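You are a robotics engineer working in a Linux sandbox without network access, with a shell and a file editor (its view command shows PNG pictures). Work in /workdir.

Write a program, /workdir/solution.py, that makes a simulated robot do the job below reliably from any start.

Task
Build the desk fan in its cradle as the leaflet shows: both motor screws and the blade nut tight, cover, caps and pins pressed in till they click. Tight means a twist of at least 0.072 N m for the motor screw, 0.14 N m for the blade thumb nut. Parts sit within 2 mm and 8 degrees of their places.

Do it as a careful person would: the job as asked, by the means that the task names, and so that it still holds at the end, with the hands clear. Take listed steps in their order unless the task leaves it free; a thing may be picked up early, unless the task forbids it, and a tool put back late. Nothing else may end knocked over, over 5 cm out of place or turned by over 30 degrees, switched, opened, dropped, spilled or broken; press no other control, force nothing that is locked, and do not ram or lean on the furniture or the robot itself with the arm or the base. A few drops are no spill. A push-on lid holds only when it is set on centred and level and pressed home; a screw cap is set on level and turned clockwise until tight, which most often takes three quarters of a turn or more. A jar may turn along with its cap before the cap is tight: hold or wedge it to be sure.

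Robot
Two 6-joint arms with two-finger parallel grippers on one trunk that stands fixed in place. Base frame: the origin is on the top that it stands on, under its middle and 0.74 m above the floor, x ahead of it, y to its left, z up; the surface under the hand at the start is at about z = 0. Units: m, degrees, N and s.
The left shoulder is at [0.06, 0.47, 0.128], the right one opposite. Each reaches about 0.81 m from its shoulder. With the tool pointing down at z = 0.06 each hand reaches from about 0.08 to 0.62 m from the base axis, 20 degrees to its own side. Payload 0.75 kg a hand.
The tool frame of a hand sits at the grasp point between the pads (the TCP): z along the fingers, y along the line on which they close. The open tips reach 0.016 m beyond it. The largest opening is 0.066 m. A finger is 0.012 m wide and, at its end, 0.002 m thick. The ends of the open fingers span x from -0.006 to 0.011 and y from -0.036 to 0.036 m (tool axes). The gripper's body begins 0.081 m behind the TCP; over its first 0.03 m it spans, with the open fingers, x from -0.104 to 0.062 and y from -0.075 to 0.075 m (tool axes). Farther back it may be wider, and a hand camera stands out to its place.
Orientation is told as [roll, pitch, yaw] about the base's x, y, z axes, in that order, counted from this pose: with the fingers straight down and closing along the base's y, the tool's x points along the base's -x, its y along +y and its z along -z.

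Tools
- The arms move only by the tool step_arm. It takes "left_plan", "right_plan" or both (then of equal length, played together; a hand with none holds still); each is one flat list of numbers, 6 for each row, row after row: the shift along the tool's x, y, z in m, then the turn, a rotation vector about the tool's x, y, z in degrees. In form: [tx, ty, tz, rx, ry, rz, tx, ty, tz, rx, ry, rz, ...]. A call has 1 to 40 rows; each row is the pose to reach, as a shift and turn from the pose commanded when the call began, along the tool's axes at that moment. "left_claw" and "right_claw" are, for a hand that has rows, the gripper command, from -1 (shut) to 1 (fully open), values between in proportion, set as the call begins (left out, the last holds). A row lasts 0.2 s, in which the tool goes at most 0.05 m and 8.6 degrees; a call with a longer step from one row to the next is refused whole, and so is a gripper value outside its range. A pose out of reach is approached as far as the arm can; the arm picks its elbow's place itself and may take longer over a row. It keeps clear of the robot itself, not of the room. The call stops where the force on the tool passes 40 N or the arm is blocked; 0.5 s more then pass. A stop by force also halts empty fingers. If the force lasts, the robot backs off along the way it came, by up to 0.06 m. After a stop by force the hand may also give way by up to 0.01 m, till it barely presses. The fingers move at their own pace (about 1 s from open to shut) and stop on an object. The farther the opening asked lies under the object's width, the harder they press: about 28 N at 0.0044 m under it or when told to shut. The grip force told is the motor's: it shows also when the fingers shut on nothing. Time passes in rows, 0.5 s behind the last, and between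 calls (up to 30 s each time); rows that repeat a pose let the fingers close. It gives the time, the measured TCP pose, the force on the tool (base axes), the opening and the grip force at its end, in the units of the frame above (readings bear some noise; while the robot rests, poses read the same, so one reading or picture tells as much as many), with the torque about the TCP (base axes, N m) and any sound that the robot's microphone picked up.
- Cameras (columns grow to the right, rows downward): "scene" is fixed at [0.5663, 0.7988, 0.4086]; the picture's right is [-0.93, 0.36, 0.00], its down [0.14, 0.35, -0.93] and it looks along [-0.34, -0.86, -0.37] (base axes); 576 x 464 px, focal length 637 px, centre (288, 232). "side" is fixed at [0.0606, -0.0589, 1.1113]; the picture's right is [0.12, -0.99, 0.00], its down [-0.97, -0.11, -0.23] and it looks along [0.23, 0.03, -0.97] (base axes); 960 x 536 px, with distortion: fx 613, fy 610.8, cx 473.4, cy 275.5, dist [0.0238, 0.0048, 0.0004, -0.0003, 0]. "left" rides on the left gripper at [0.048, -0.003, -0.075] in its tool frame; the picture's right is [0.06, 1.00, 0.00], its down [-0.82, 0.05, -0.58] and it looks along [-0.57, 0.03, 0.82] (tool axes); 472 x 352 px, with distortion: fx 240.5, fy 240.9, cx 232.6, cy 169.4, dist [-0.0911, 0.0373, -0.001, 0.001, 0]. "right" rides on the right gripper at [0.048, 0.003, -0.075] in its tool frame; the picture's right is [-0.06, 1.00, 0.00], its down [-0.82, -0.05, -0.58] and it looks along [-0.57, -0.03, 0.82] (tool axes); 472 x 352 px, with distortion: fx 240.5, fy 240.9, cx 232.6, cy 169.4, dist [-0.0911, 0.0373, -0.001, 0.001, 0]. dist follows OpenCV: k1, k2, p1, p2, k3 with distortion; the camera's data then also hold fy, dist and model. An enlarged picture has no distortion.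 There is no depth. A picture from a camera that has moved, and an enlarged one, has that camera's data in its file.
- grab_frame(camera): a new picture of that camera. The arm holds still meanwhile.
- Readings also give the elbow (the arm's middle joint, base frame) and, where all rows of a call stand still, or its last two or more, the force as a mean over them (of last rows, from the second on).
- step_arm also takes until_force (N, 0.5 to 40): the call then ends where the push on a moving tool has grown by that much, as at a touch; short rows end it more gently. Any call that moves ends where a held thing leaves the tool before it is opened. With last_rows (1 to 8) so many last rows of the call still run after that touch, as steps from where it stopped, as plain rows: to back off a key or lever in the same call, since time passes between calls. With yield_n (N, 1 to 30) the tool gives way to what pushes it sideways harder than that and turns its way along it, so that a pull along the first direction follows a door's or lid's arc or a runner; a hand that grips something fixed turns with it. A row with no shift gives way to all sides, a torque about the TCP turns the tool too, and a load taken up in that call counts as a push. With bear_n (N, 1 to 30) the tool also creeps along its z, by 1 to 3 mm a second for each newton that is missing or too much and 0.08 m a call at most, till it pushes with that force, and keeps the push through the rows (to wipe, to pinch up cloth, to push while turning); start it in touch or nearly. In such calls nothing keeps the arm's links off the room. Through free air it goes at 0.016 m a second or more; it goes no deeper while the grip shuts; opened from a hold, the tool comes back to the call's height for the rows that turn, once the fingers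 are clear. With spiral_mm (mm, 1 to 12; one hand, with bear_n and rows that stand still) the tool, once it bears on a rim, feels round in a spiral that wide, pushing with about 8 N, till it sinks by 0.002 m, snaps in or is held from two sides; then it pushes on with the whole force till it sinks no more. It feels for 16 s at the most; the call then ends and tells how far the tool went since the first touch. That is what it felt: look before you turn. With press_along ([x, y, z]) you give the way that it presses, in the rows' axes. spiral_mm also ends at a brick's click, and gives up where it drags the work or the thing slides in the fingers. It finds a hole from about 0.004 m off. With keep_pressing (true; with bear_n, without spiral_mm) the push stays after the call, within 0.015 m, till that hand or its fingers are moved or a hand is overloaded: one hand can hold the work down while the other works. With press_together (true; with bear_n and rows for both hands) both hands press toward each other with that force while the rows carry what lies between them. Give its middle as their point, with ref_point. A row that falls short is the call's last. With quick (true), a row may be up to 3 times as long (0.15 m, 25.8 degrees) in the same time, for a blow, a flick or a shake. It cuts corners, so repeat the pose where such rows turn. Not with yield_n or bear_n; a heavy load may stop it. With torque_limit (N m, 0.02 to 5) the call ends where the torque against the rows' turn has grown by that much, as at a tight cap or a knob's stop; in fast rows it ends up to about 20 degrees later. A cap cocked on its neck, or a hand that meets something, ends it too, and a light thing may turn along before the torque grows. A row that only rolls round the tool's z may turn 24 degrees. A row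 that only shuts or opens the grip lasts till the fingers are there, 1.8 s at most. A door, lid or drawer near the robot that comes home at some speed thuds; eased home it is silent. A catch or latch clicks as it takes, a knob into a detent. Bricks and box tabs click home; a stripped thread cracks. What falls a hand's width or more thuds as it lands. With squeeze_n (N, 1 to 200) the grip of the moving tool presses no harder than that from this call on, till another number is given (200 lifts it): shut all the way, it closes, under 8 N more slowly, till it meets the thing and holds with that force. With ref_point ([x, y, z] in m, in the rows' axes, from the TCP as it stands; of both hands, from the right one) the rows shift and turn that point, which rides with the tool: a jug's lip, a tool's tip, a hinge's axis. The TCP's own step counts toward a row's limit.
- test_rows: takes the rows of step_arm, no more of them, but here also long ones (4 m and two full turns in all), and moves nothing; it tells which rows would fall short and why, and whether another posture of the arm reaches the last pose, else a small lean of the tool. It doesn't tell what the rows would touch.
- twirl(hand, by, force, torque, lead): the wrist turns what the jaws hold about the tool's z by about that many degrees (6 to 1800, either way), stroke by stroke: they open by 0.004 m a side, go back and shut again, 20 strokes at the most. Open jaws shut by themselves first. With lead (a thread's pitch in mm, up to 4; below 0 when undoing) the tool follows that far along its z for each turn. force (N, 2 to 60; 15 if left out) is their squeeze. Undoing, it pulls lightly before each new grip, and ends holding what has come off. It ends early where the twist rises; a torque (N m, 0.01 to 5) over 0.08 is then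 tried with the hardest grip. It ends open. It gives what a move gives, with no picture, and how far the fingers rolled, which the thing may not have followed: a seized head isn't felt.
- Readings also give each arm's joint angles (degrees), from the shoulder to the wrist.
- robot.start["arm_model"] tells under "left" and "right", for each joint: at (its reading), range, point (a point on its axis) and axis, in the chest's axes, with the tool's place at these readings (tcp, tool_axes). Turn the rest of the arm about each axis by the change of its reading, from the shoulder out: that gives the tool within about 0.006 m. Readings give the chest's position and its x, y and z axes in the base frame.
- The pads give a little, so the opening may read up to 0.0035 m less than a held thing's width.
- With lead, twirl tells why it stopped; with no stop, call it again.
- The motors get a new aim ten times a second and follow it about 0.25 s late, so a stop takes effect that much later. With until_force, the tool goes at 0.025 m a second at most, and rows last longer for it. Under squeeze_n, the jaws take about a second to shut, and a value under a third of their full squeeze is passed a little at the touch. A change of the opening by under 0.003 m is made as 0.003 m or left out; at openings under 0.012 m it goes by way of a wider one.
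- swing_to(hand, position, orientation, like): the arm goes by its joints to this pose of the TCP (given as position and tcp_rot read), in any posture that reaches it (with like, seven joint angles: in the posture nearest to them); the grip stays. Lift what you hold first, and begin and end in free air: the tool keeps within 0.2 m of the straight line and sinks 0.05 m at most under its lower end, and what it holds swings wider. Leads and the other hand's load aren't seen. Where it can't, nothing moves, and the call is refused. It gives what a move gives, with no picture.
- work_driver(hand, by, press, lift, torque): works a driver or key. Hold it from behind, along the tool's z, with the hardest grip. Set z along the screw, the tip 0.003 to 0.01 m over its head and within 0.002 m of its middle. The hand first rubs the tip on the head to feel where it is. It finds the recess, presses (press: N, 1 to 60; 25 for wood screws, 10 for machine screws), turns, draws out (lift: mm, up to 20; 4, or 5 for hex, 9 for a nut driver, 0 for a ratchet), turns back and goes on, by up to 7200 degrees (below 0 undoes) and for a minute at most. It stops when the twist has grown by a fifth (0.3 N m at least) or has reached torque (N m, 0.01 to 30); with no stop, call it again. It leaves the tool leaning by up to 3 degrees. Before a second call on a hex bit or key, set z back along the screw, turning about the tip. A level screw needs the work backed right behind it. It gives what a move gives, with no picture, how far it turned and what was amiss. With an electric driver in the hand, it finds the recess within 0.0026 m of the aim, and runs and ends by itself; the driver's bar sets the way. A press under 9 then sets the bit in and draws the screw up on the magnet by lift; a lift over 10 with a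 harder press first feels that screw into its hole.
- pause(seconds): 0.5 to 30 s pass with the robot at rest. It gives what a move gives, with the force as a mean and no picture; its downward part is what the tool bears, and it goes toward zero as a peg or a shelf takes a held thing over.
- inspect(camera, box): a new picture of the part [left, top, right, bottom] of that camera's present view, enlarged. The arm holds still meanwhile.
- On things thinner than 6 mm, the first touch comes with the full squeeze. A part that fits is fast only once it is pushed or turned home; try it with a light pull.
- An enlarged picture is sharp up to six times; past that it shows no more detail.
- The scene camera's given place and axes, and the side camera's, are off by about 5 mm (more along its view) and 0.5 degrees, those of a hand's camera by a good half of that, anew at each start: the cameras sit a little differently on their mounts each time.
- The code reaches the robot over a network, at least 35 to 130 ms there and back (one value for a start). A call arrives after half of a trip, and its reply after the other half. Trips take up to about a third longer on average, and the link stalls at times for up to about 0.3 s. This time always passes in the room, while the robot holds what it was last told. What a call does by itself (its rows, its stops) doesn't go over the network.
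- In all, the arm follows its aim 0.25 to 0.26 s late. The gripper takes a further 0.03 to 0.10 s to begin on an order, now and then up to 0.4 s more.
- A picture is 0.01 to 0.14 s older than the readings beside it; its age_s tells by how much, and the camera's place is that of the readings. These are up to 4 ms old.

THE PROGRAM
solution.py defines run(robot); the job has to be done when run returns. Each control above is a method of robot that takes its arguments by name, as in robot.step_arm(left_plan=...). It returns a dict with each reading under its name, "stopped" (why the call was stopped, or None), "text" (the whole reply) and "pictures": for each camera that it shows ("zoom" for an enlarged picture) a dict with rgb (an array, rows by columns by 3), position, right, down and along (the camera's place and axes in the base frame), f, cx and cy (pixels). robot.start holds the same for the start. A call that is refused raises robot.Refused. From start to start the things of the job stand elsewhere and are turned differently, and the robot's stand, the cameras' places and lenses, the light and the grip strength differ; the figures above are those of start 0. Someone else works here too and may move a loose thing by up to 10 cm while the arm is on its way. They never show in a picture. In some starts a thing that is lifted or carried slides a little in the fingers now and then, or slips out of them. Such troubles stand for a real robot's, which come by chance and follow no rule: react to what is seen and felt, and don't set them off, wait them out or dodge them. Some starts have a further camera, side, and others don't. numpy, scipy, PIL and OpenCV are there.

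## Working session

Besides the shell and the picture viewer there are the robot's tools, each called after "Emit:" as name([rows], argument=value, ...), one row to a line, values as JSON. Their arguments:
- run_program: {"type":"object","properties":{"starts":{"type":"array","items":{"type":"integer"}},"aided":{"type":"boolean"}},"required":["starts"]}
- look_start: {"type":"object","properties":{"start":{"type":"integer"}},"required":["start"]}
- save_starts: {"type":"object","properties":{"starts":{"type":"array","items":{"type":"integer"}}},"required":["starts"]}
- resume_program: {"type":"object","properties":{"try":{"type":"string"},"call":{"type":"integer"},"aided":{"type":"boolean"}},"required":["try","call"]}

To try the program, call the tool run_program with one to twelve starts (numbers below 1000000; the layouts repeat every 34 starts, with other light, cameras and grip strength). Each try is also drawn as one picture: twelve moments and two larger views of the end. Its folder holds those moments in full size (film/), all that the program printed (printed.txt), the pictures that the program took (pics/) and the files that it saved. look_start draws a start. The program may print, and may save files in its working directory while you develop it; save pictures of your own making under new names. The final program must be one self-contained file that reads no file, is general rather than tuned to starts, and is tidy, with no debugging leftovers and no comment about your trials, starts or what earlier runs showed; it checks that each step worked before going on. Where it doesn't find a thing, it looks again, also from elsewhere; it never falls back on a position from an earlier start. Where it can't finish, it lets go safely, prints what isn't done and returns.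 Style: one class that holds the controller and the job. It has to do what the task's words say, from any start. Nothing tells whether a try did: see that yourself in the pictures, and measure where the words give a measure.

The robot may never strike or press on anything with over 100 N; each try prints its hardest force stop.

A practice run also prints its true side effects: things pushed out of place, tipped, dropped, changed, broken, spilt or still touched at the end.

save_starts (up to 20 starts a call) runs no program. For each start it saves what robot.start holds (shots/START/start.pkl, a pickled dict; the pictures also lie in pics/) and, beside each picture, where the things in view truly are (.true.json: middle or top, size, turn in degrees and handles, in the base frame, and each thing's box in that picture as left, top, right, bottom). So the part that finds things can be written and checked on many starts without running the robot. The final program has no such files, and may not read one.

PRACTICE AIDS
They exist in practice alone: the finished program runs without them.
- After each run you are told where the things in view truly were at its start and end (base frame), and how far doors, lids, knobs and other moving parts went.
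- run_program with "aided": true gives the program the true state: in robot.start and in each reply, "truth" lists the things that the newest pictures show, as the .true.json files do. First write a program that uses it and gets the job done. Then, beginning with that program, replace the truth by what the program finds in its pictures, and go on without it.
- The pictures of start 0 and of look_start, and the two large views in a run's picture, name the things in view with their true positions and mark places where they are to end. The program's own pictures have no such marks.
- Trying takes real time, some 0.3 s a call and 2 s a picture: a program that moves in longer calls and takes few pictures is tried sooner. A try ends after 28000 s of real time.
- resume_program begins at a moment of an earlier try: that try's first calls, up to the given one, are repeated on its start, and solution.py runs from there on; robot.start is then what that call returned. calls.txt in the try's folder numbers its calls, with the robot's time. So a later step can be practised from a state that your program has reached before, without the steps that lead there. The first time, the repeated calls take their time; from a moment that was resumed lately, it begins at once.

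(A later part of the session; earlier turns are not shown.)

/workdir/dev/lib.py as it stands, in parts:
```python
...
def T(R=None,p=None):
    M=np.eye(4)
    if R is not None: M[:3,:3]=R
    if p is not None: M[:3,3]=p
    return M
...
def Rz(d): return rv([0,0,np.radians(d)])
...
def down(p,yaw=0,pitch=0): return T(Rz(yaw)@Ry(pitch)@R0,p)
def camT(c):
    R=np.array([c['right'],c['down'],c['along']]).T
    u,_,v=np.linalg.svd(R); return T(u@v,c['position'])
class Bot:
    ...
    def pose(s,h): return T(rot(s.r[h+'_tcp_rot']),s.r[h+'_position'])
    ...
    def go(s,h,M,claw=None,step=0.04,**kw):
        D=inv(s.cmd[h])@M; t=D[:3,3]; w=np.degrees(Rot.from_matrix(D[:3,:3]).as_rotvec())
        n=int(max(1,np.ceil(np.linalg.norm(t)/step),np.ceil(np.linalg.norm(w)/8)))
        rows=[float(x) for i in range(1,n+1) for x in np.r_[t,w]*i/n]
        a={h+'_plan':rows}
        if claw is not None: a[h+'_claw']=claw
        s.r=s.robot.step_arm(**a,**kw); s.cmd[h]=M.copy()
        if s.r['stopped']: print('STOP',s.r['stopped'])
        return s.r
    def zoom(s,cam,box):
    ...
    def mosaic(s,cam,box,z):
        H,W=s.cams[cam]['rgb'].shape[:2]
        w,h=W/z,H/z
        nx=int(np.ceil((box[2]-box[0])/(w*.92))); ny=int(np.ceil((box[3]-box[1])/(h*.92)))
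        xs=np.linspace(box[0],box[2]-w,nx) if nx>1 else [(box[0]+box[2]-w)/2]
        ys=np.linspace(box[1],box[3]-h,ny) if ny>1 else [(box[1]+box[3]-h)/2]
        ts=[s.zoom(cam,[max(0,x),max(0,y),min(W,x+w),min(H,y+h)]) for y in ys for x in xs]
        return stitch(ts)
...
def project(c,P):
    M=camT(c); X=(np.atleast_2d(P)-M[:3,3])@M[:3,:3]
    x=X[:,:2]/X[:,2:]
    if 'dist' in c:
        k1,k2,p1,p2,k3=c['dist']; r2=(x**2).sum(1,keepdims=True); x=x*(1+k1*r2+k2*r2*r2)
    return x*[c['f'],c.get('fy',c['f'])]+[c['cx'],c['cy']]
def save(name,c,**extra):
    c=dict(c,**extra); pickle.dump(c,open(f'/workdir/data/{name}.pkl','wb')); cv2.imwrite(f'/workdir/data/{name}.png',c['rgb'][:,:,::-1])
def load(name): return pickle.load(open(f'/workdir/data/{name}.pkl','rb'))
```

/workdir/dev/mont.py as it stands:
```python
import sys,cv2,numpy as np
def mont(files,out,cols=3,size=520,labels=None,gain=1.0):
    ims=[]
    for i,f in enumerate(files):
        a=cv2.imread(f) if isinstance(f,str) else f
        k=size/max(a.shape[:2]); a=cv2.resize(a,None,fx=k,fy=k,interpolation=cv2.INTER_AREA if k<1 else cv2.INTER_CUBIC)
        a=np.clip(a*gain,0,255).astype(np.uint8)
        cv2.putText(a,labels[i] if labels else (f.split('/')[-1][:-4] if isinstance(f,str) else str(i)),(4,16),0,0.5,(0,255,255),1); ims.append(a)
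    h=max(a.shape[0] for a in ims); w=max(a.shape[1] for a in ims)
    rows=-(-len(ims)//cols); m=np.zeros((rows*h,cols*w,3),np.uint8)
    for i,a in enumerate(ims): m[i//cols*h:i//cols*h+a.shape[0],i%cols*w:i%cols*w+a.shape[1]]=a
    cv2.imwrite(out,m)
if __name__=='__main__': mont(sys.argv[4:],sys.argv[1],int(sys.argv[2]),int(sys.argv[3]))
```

View /workdir/v/a.png

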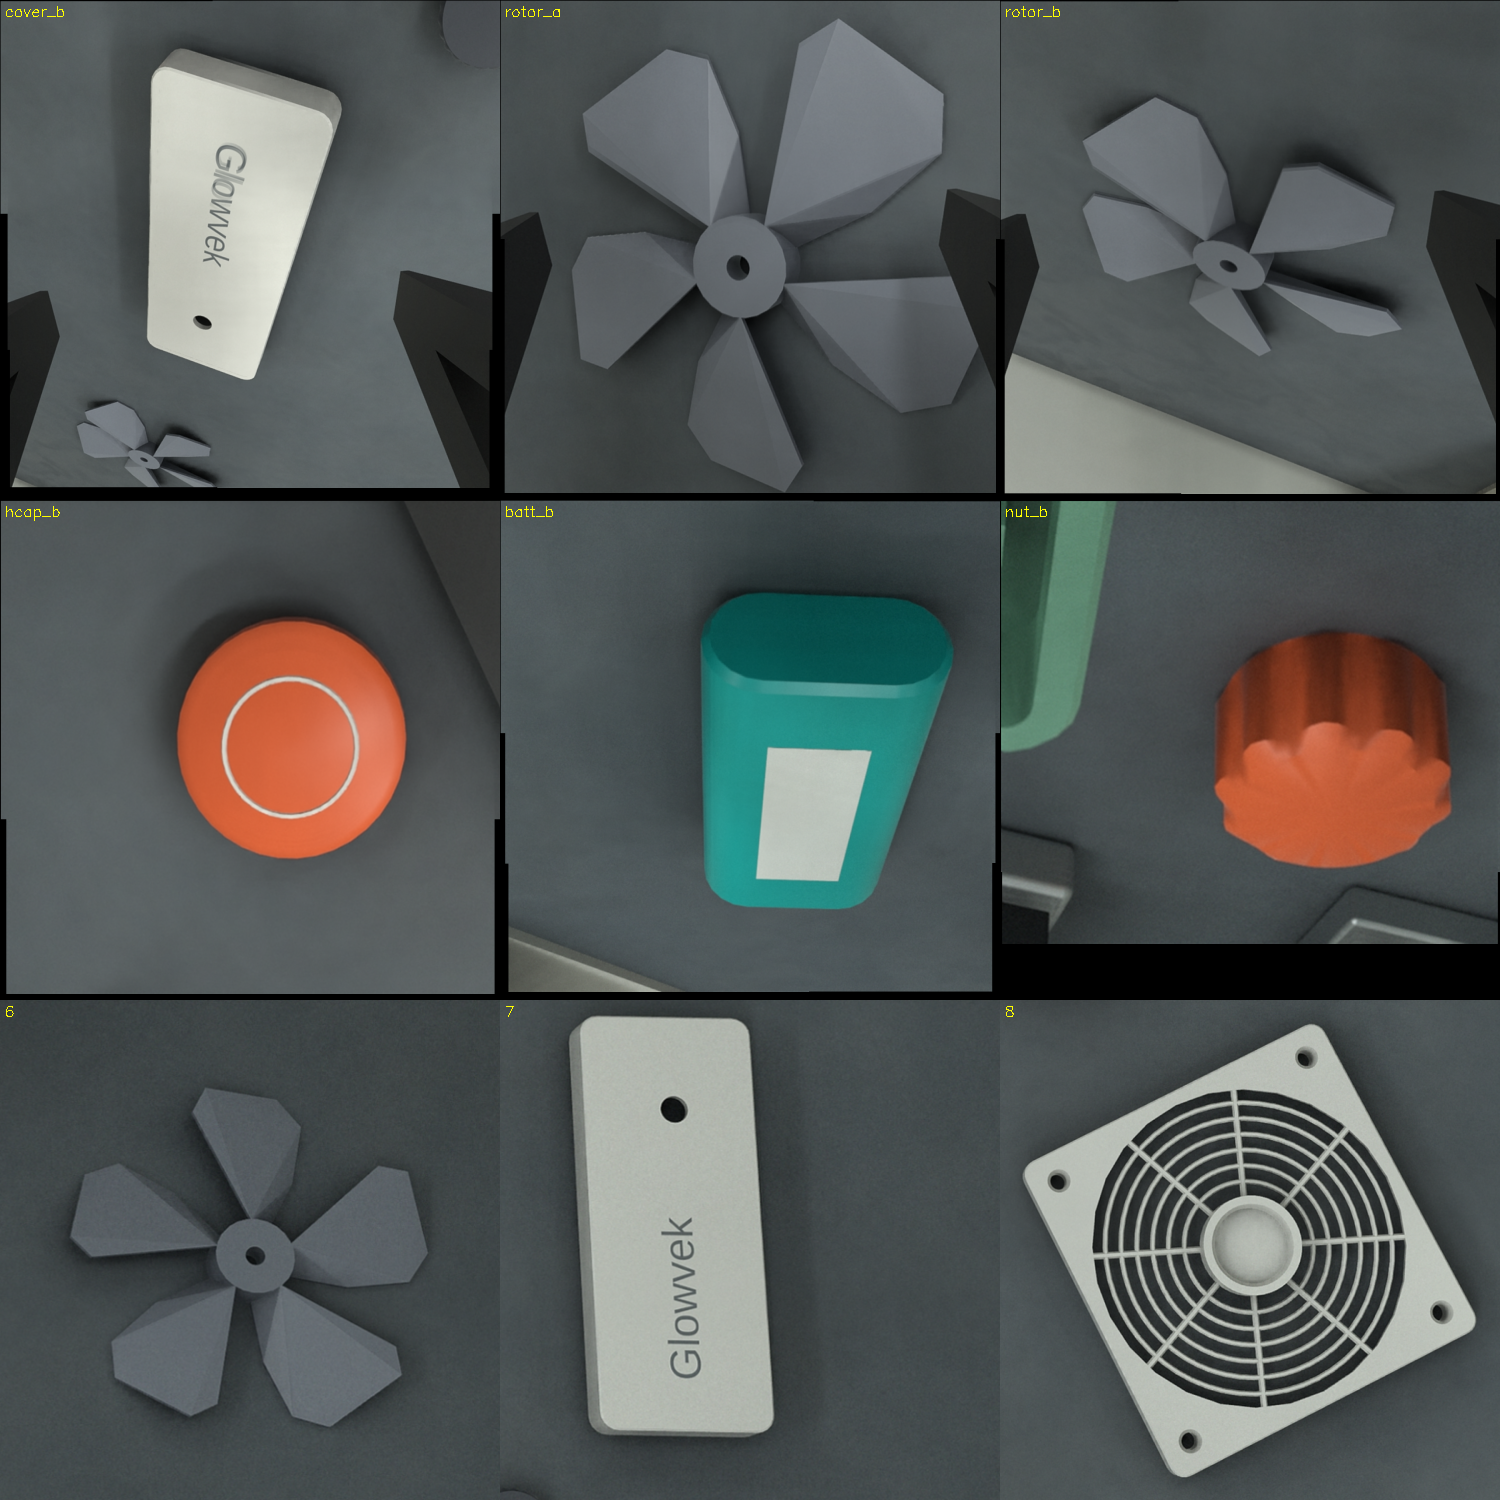

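View /workdir/data/hous_a.png

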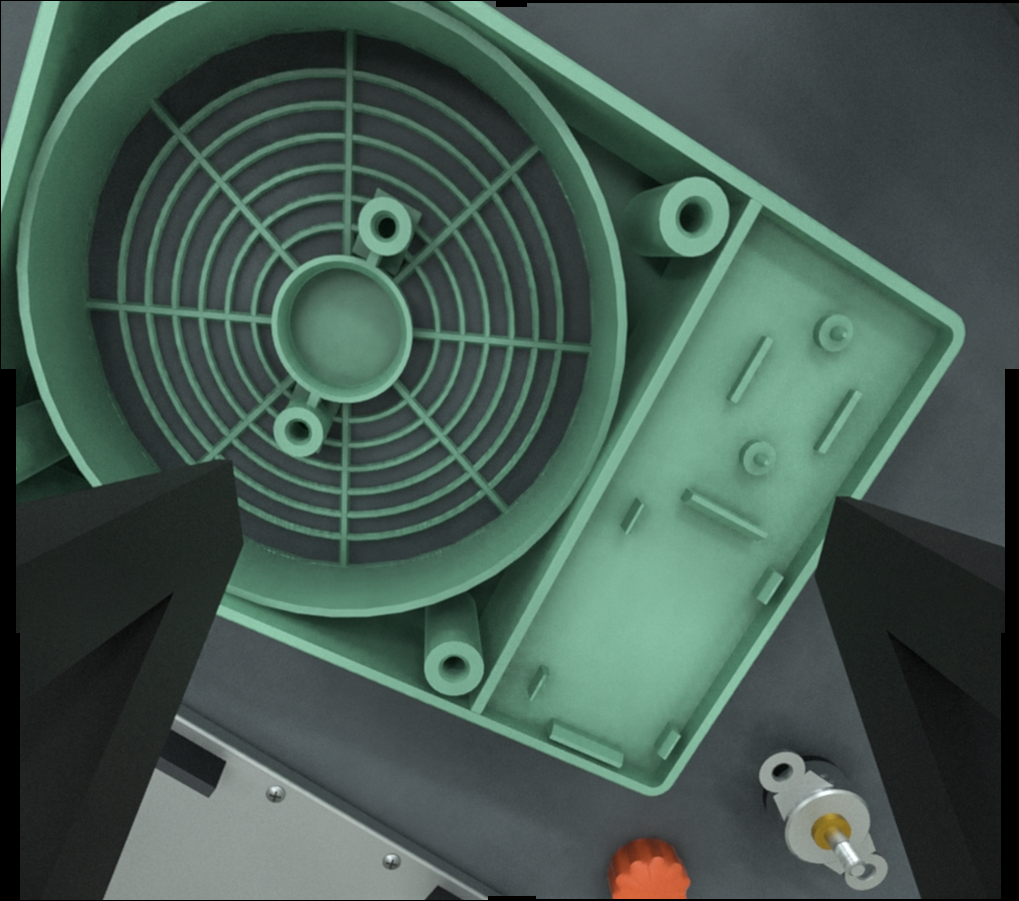

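```bash
cd /workdir; python3 - <<'EOF'
import re
s=open('dev/lib.py').read()
s=s.replace("""        if s.r['stopped']: print('STOP',s.r['stopped'])""","""        if s.r['stopped']:
            print('STOP',s.r['stopped']); s.cmd[h]=s.pose(h)""")
open('dev/lib.py','w').write(s)
EOF
cat > solution.py <<'EOF'
import sys; sys.path.insert(0,'/workdir/dev')
from lib import *
def run(robot):
    b=Bot(robot)
    b.go('right',down([0.4,-0.4,0.25],20))
    P=np.array([0.27,0.08,0.14])
    for yaw,claw in((-21,1),(-21,-1),(-111,1),(-111,-1),(-111,0)):
        b.go('left',down(P,yaw),claw=claw); b.go('left',down(P,yaw)); robot.pause(seconds=1)
        u=project(b.cams['scene'],P)[0]
        save(f'grip{yaw}_{claw}',b.mosaic('scene',[u[0]-120,max(0,u[1]-170),u[0]+120,u[1]+22],4),tcp=b.pose('left'),w=b.r['left_width'])
    for h,P in(('left',[0.3,0.02,0.1]),('right',[0.3,-0.06,0.1])):
        b.go(h,down(P,0))
        for claw in(1,0.5,0,-0.5,-0.8,-1):
            b.go(h,down(P,0),claw=claw); b.r=robot.pause(seconds=1)
            save(f'fing_{h}_{claw}',b.mosaic(h,[0,60,472,352],3),tcp=b.pose(h),w=b.r[h+'_width'])
            print(h,claw,b.r[h+'_width'],b.r[h+'_finger_force'])
        b.go(h,down([0.3,0.2,0.3],-30) if h=='left' else down([0.3,-0.2,0.3],30))
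EOF
```

```text
(no output)
```

Emit:
run_program(starts=[0])

```text
start 0: the program ran to its end; ended at 82 s after 208 calls; force stops 0; side effects: none; picture: runs/007_start0/film.png
truly, at the start (base frame, m): desk fan housing middle [0.263, 0.192, 0.024], turned 101.0 degrees; eared motor middle [0.438, 0.16, 0.023], turned -11.0 degrees; fan rotor middle [0.535, -0.416, 0.005], turned 44.0 degrees; battery pack middle [0.534, 0.258, 0.009], turned 134.0 degrees; speed board middle [0.357, -0.207, 0.014], turned 14.0 degrees; front guard middle [0.134, -0.222, 0.014], turned 123.0 degrees; motor screw middle [0.45, 0.055, 0.03], turned 0.0 degrees; motor screw middle [0.45, 0.015, 0.03], turned 0.0 degrees; push pin middle [0.408, -0.069, 0.005], turned 146.0 degrees; push pin middle [0.311, -0.096, 0.013], turned -54.0 degrees; push pin middle [0.332, -0.003, 0.013], turned 149.0 degrees; push pin middle [0.439, -0.101, 0.011], turned -13.0 degrees; blade thumb nut middle [0.415, 0.104, 0.007], turned -22.0 degrees; battery cover middle [0.307, -0.406, 0.01], turned 6.0 degrees; speed wheel cap middle [0.199, -0.36, 0.007], turned 158.0 degrees; hub cap middle [0.194, -0.486, 0.005], turned 43.0 degrees
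truly, at the end (base frame, m): desk fan housing middle [0.263, 0.192, 0.024], turned 101.0 degrees; eared motor middle [0.438, 0.16, 0.023], turned -11.0 degrees; fan rotor middle [0.535, -0.416, 0.005], turned 44.0 degrees; battery pack middle [0.534, 0.258, 0.009], turned 134.0 degrees; speed board middle [0.357, -0.207, 0.014], turned 14.0 degrees; front guard middle [0.134, -0.222, 0.014], turned 123.0 degrees; motor screw middle [0.45, 0.055, 0.03], turned 0.0 degrees; motor screw middle [0.45, 0.015, 0.03], turned 0.0 degrees; push pin middle [0.408, -0.069, 0.005], turned 146.0 degrees; push pin middle [0.311, -0.096, 0.013], turned -54.0 degrees; push pin middle [0.332, -0.003, 0.013], turned 149.0 degrees; push pin middle [0.439, -0.101, 0.011], turned -13.0 degrees; blade thumb nut middle [0.415, 0.104, 0.007], turned -22.0 degrees; battery cover middle [0.307, -0.406, 0.01], turned 6.0 degrees; speed wheel cap middle [0.199, -0.36, 0.007], turned 158.0 degrees; hub cap middle [0.194, -0.486, 0.005], turned 43.0 degrees
left 1 0.066 0.2
left 0.5 0.05 0.0
left 0 0.033 0.1
left -0.5 0.016 0.1
left -0.8 0.006 0.0
left -1 0.0 21.9
right 1 0.066 0.1
right 0.5 0.05 0.2
right 0 0.033 0.1
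right -0.5 0.016 0.0
right -0.8 0.006 0.1
right -1 0.0 22.2
```

```bash
cd /workdir; python3 - <<'EOF'
import sys; sys.path.insert(0,'dev')
from mont import *
mont(['data/grip-21_1.png','data/grip-21_-1.png','data/grip-111_1.png','data/grip-111_-1.png'],'v/a.png',2,800,gain=1.6)
mont(['data/fing_right_1.png','data/fing_right_0.png','data/fing_right_-0.8.png','data/fing_right_-1.png'],'v/b.png',2,800,gain=1.8)
EOF
```

```text
(no output)
```

View /workdir/v/a.png

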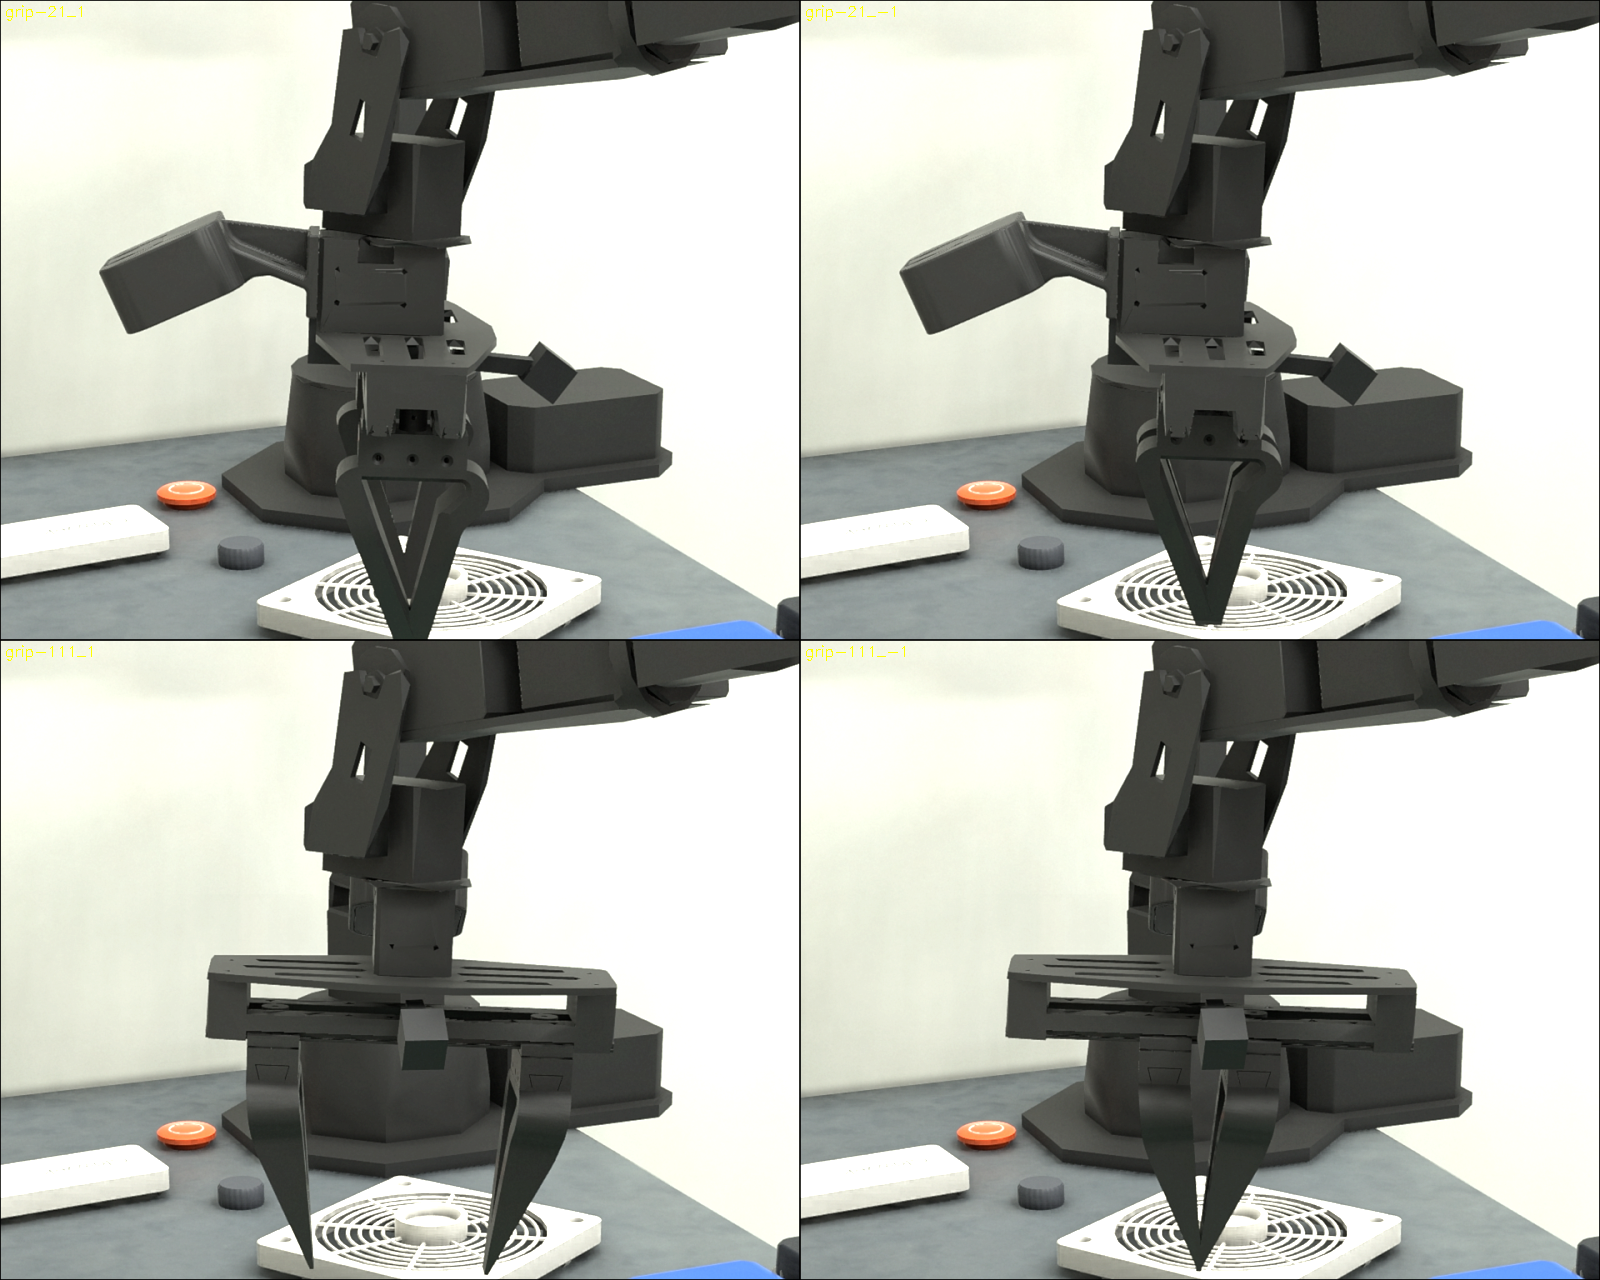

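View /workdir/v/b.png

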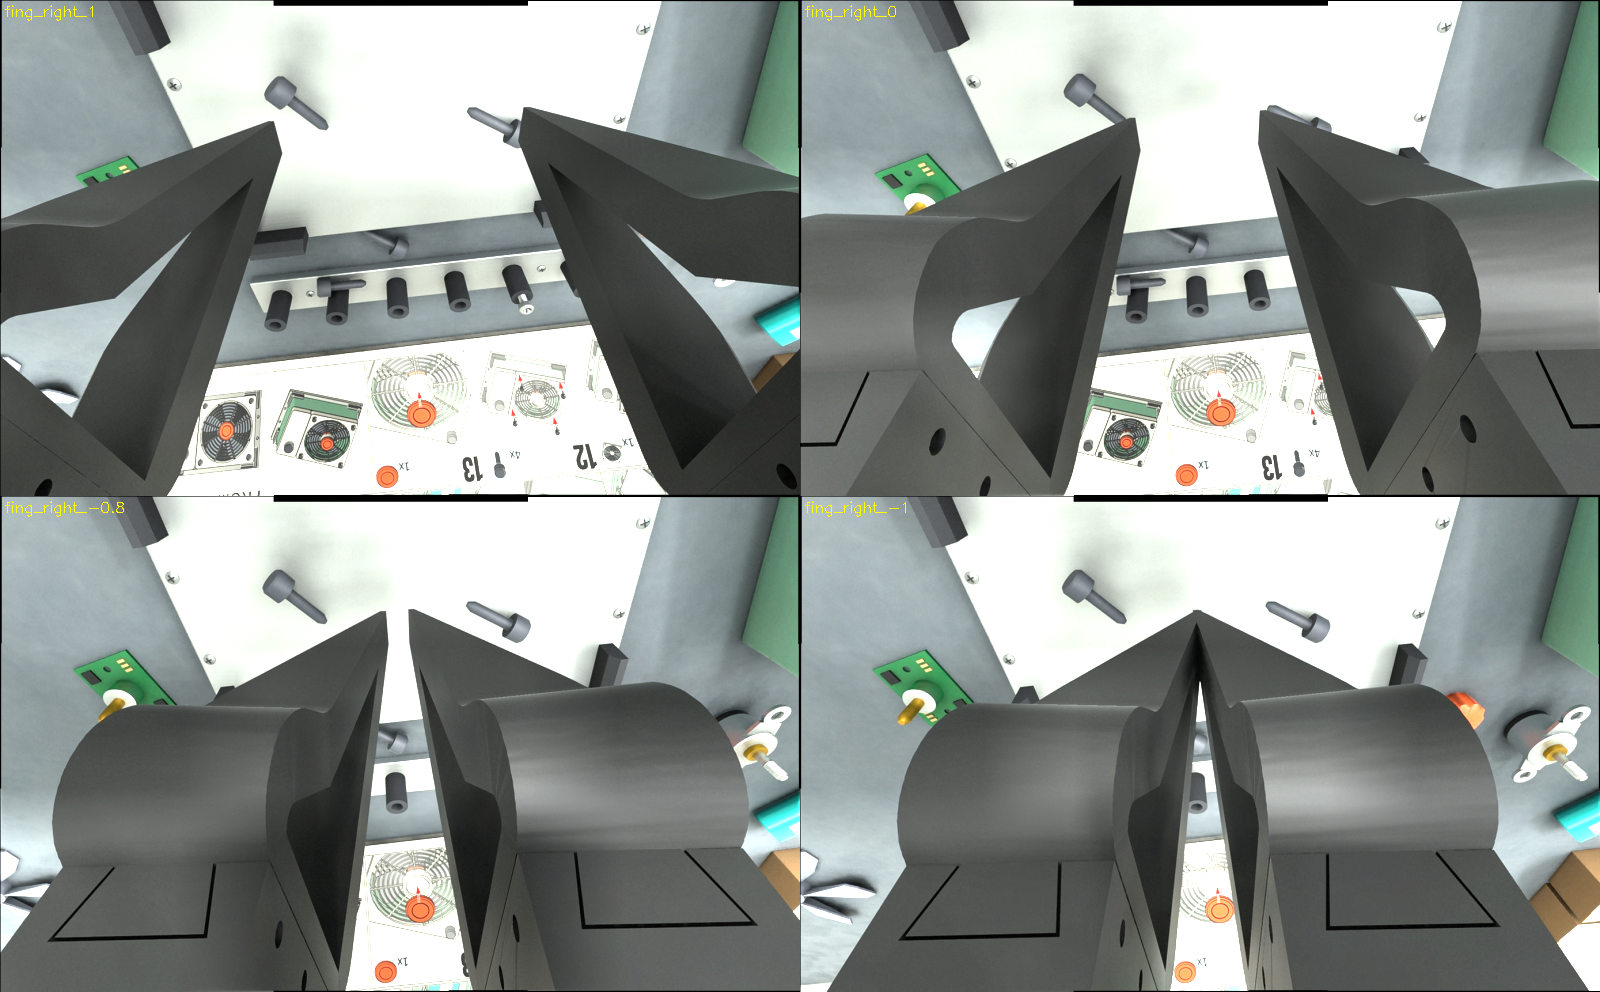

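```bash
cd /workdir
cat > dev/meas.py <<'EOF'
from lib import *
def rect(c,X,z,xr,yr,s=0.15,grid=10,gain=1.0):
    """top view of plane z (mm) of frame X; picture right = +x, up = +y"""
    xs=np.arange(xr[0],xr[1],s); ys=np.arange(yr[1],yr[0],-s)
    G=np.stack(np.meshgrid(xs,ys),-1); P=np.concatenate([G,np.full(G.shape[:2]+(1,),z)],-1).reshape(-1,3)/1000
    u=project(c,P@X[:3,:3].T+X[:3,3]).reshape(len(ys),len(xs),2).astype(np.float32)-0.5
    im=cv2.remap(c['rgb'],u[...,0],u[...,1],cv2.INTER_CUBIC)[:,:,::-1]
    im=np.clip(im*gain,0,255).astype(np.uint8).copy(); o=im.copy()
    if grid:
        for x in np.arange(np.ceil(xr[0]/grid)*grid,xr[1],grid):
            i=int(round((x-xr[0])/s)); cv2.line(o,(i,0),(i,len(ys)),(0,0,255),1); cv2.putText(im,'%g'%x,(i+2,12),0,0.4,(0,255,255)); cv2.putText(o,'%g'%x,(i+2,12),0,0.4,(0,255,255))
        for y in np.arange(np.ceil(yr[0]/grid)*grid,yr[1],grid):
            i=int(round((yr[1]-y)/s)); cv2.line(o,(0,i),(len(xs),i),(0,0,255),1); cv2.putText(im,'%g'%y,(2,i-2),0,0.4,(0,255,255)); cv2.putText(o,'%g'%y,(2,i-2),0,0.4,(0,255,255))
    return cv2.addWeighted(im,0.7,o,0.3,0)
def backproject(c,u,z):
    M=camT(c); d=M[:3,:3]@np.array([(u[0]-c['cx'])/c['f'],(u[1]-c['cy'])/c['f'],1]); return M[:3,3]+d*(z-M[2,3])/d[2]
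EOF
cd dev; python3 - <<'EOF'
from meas import *
c=load('mid')
for u in[(110,680),(567,645),(602,1291),(118,1326)]: print(backproject(c,u,0.047))
P=np.array([backproject(c,u,0.047) for u in[(110,680),(567,645),(602,1291),(118,1326)]])
m=P.mean(0); d=(P[0]-P[1]+P[3]-P[2]); yaw=np.degrees(np.arctan2(d[1],d[0])); print(m,yaw,np.linalg.norm(d)/2,np.linalg.norm(P[0]-P[3]))
X=T(Rz(yaw),[m[0],m[1],0])
cv2.imwrite('../v/a.png',rect(c,X,47,(-80,80),(-108,108),0.16))
print(len(c['rgb']))
cv2.imwrite('../v/b.png',c['rgb'][400:1300,740:1620,::-1])
EOF
```

```text
[0.35244704 0.27639073 0.047     ]
[0.37948567 0.14095355 0.047     ]
[0.18634926 0.10150116 0.047     ]
[0.15990539 0.23935559 0.047     ]
[0.26954684 0.18955026 0.047     ] 101.07270690876713 0.1392378185170864 0.1960711316129265
1985
```

View /workdir/v/a.png

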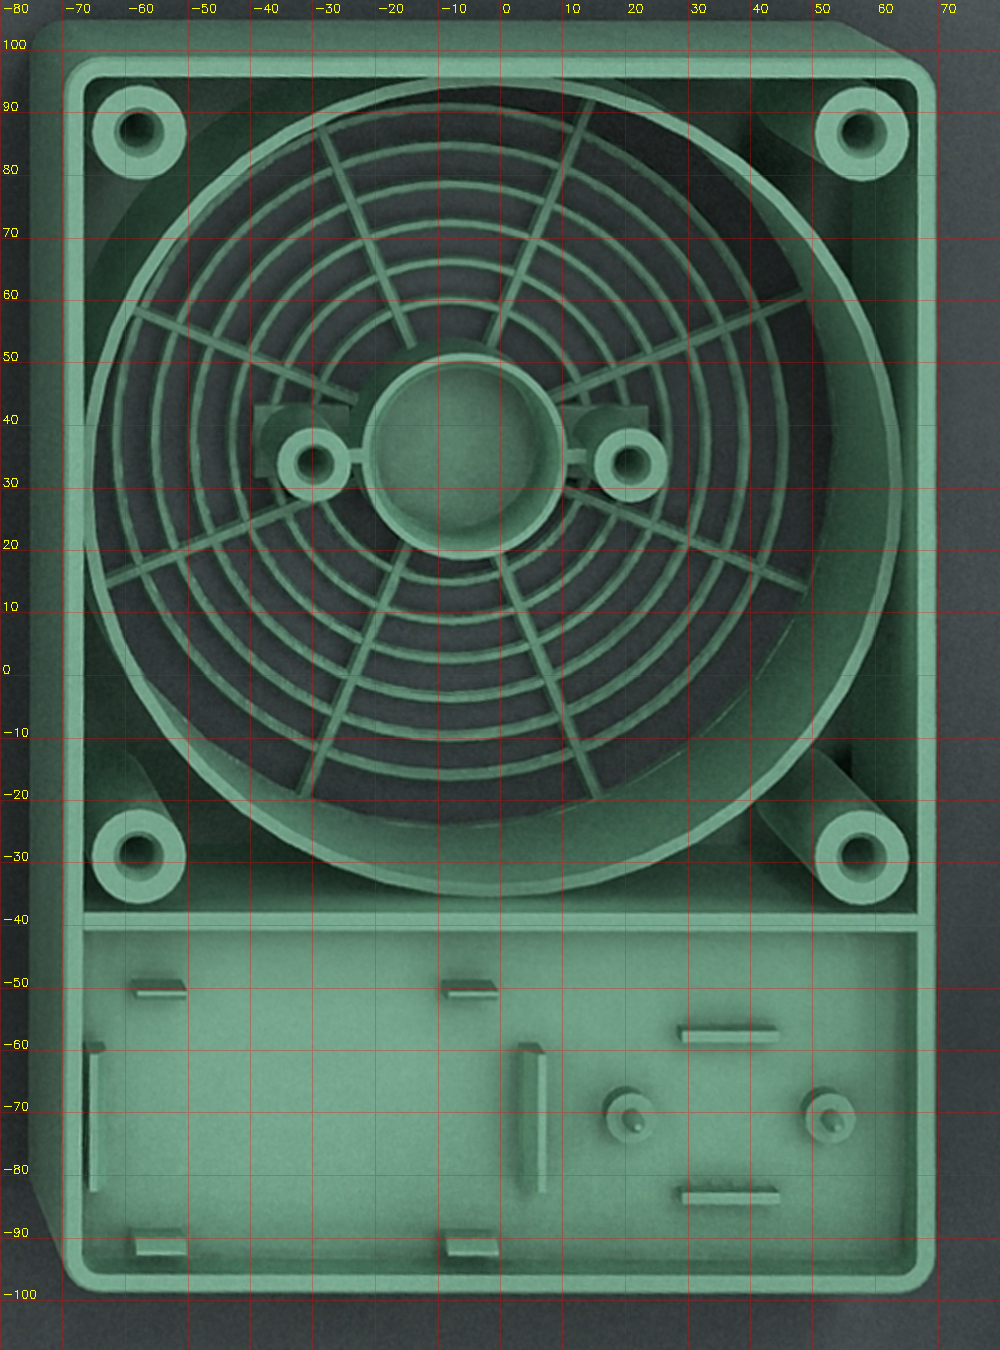

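View /workdir/data/hous_b.png

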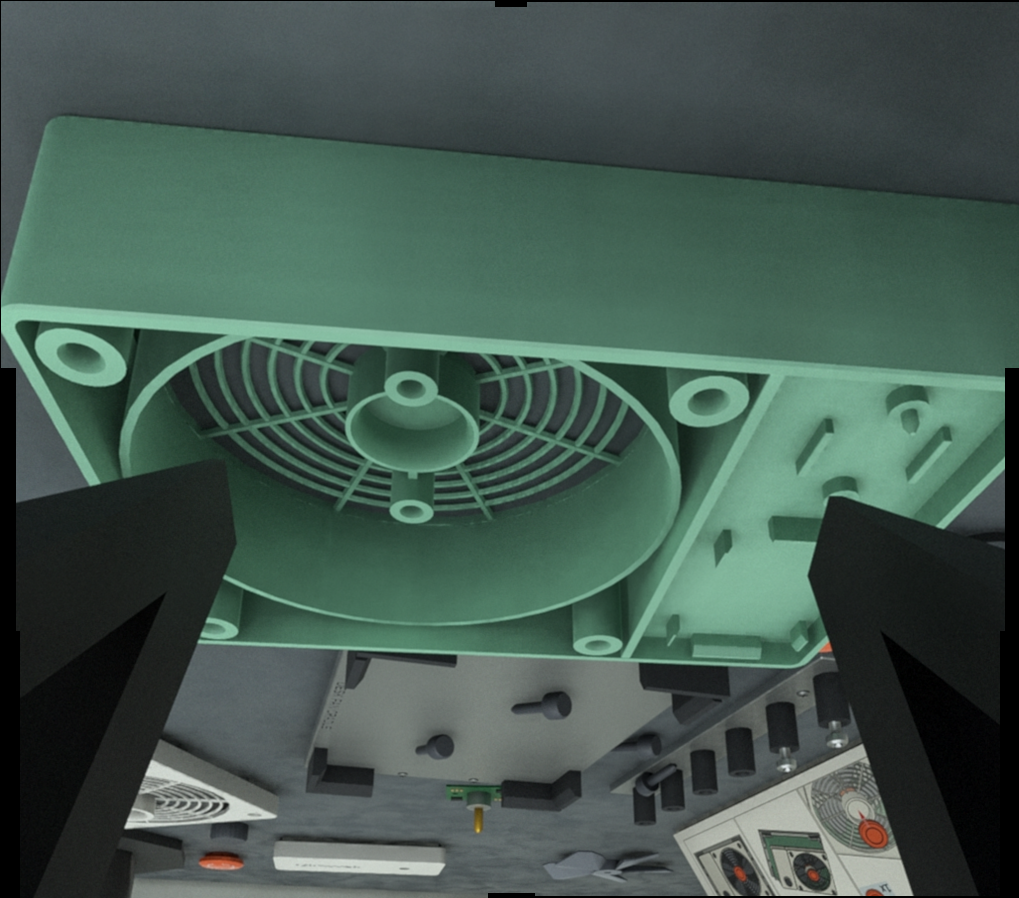

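```bash
cd /workdir/dev; cat >> meas.py <<'EOF'
def ray(c,u):
    x=np.array([(u[0]-c['cx'])/c['f'],(u[1]-c['cy'])/c.get('fy',c['f'])])
    if 'dist' in c:
        y=x.copy()
        for _ in range(8): r2=y@y; y=x/(1+c['dist'][0]*r2+c['dist'][1]*r2*r2)
        x=y
    M=camT(c); d=M[:3,:3]@np.r_[x,1]; return M[:3,3],d/np.linalg.norm(d)
def bp(c,u,z):
    o,d=ray(c,u); return o+d*(z-o[2])/d[2]
def tri(*obs):
    A=np.zeros((3,3)); b=np.zeros(3)
    for c,u in obs:
        o,d=ray(c,u); M=np.eye(3)-np.outer(d,d); A+=M; b+=M@o
    return np.linalg.solve(A,b)
def start(s): return pickle.load(open(f'/workdir/shots/{s}/start.pkl','rb'))
EOF
python3 - <<'EOF'
from meas import *
c=load('side0'); np.set_printoptions(precision=3,suppress=True)
for n,u in dict(leafBL=(396,159),leafBR=(613,180),corner=(811,102),rwall=(811,400),back=(650,86),back2=(370,54),boxes1=(207,93),boxes2=(340,110),pole=(435,447),edge=(150,310),front=(300,463),cr1=(419,308),cr2=(539,323),cr3=(548,239),cr4=(430,225),rack1=(430,208),rack2=(553,221),rack3=(431,193),standb1=(270,279),standb2=(289,178)).items(): print(n,bp(c,u,0))
ims=[]
for s in (1,5,4,11,3,12):
    p=start(s)['pictures']['scene']; ims.append(p['rgb'][:,:,::-1].copy())
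from mont import mont
mont(ims,'../v/a.png',3,576,labels=['1','5','4','11','3','12'])
EOF
```

```text
leafBL [0.534 0.148 0.   ]
leafBR [ 0.54  -0.274  0.   ]
corner [ 0.748 -0.649  0.   ]
rwall [ 0.164 -0.646  0.   ]
back [ 0.748 -0.334  0.   ]
back2 [0.755 0.234 0.   ]
boxes1 [0.629 0.541 0.   ]
boxes2 [0.625 0.274 0.   ]
pole [0.006 0.002 0.   ]
edge [0.186 0.55  0.   ]
front [-0.048  0.23   0.   ]
cr1 [0.247 0.064 0.   ]
cr2 [ 0.245 -0.158  0.   ]
cr3 [ 0.406 -0.16   0.   ]
cr4 [0.408 0.065 0.   ]
rack1 [0.442 0.069 0.   ]
rack2 [ 0.443 -0.166  0.   ]
rack3 [0.472 0.071 0.   ]
standb1 [0.269 0.345 0.   ]
standb2 [0.471 0.347 0.   ]
```

View /workdir/v/a.png

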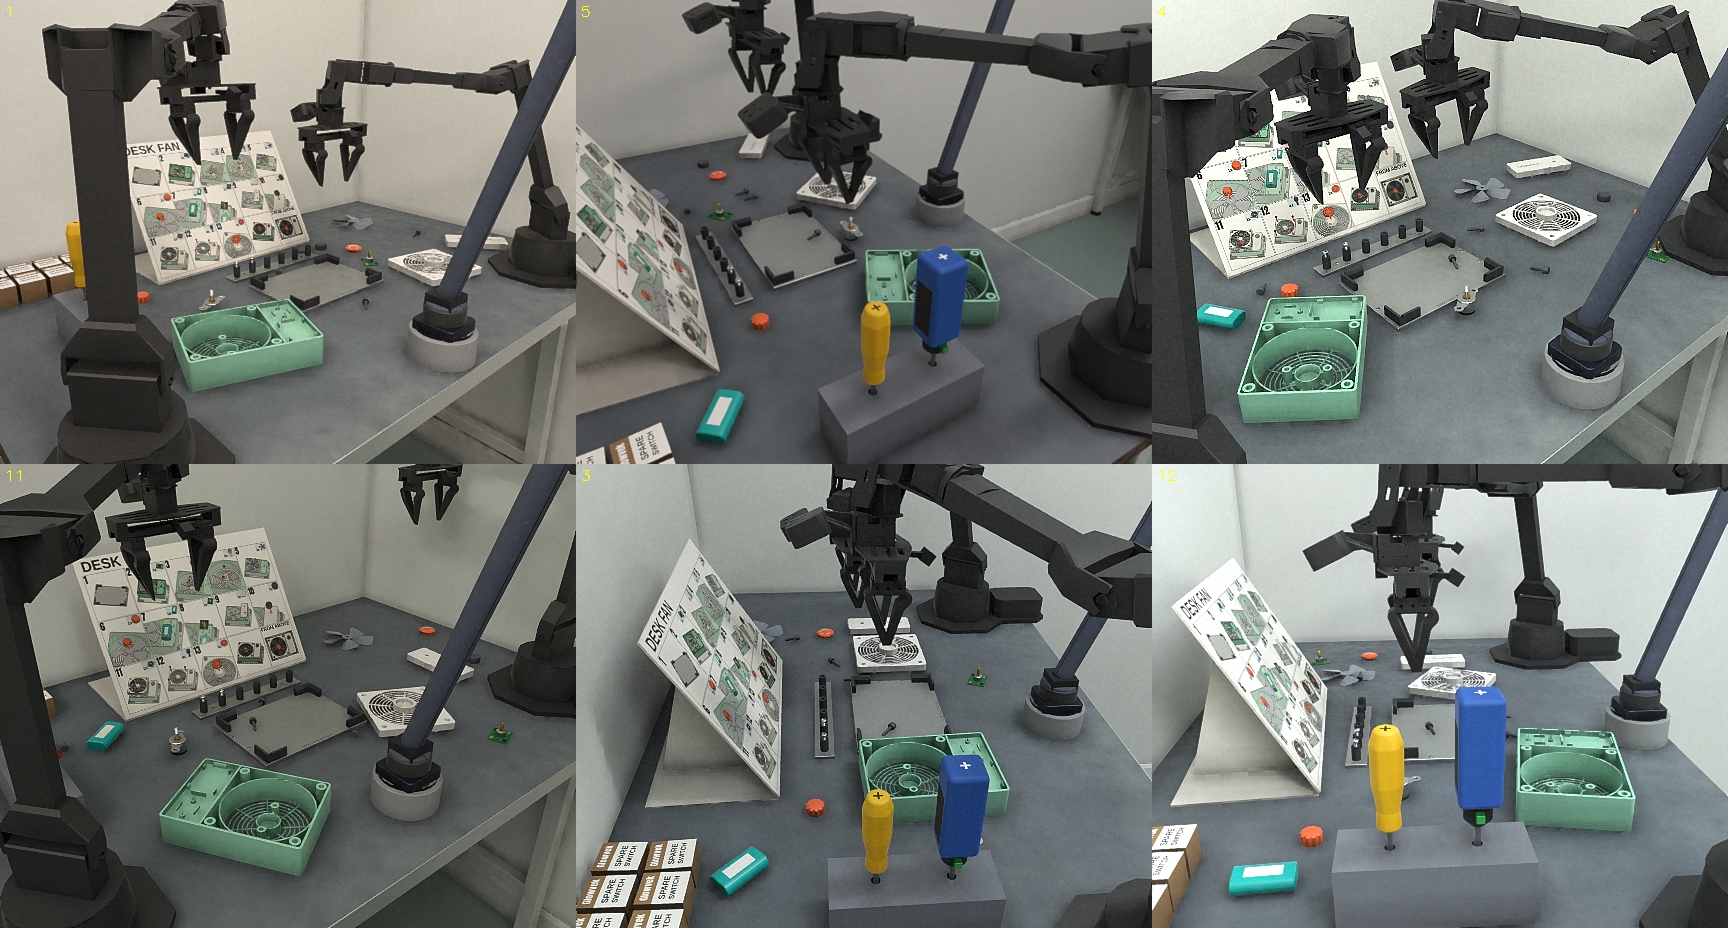

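```bash
cd /workdir/dev; python3 - <<'EOF'
from meas import *
np.set_printoptions(precision=3,suppress=True)
p=start(3)['pictures']
print(tri((p['scene'],(61,194)),(p['side'],(396,31))),tri((p['scene'],(112,75)),(p['side'],(644,48))))
c=load('mid'); X=T(None,[0.3265,-0.0475,0])
X=T(Rz(-90),[0.3265,-0.0475,0])
cv2.imwrite('../v/a.png',rect(c,X,6,(-130,130),(-95,155),0.2,gain=1.3))
d=load('drv')
for n,u in dict(a=(37,806),b=(140,1012),c=(962,785),d=(790,622),h1=(672,751),h2=(320,843)).items(): print(n,bp(d,u,0.07),bp(d,u,0.08))
EOF
```

```text
[0.632 0.169 0.241] [ 0.64  -0.255  0.26 ]
a [0.449 0.36  0.07 ] [0.452 0.373 0.08 ]
b [0.448 0.428 0.07 ] [0.452 0.439 0.08 ]
c [0.26  0.426 0.07 ] [0.269 0.437 0.08 ]
d [0.26  0.357 0.07 ] [0.269 0.37  0.08 ]
h1 [0.312 0.392 0.07 ] [0.32  0.404 0.08 ]
h2 [0.397 0.394 0.07 ] [0.402 0.406 0.08 ]
```

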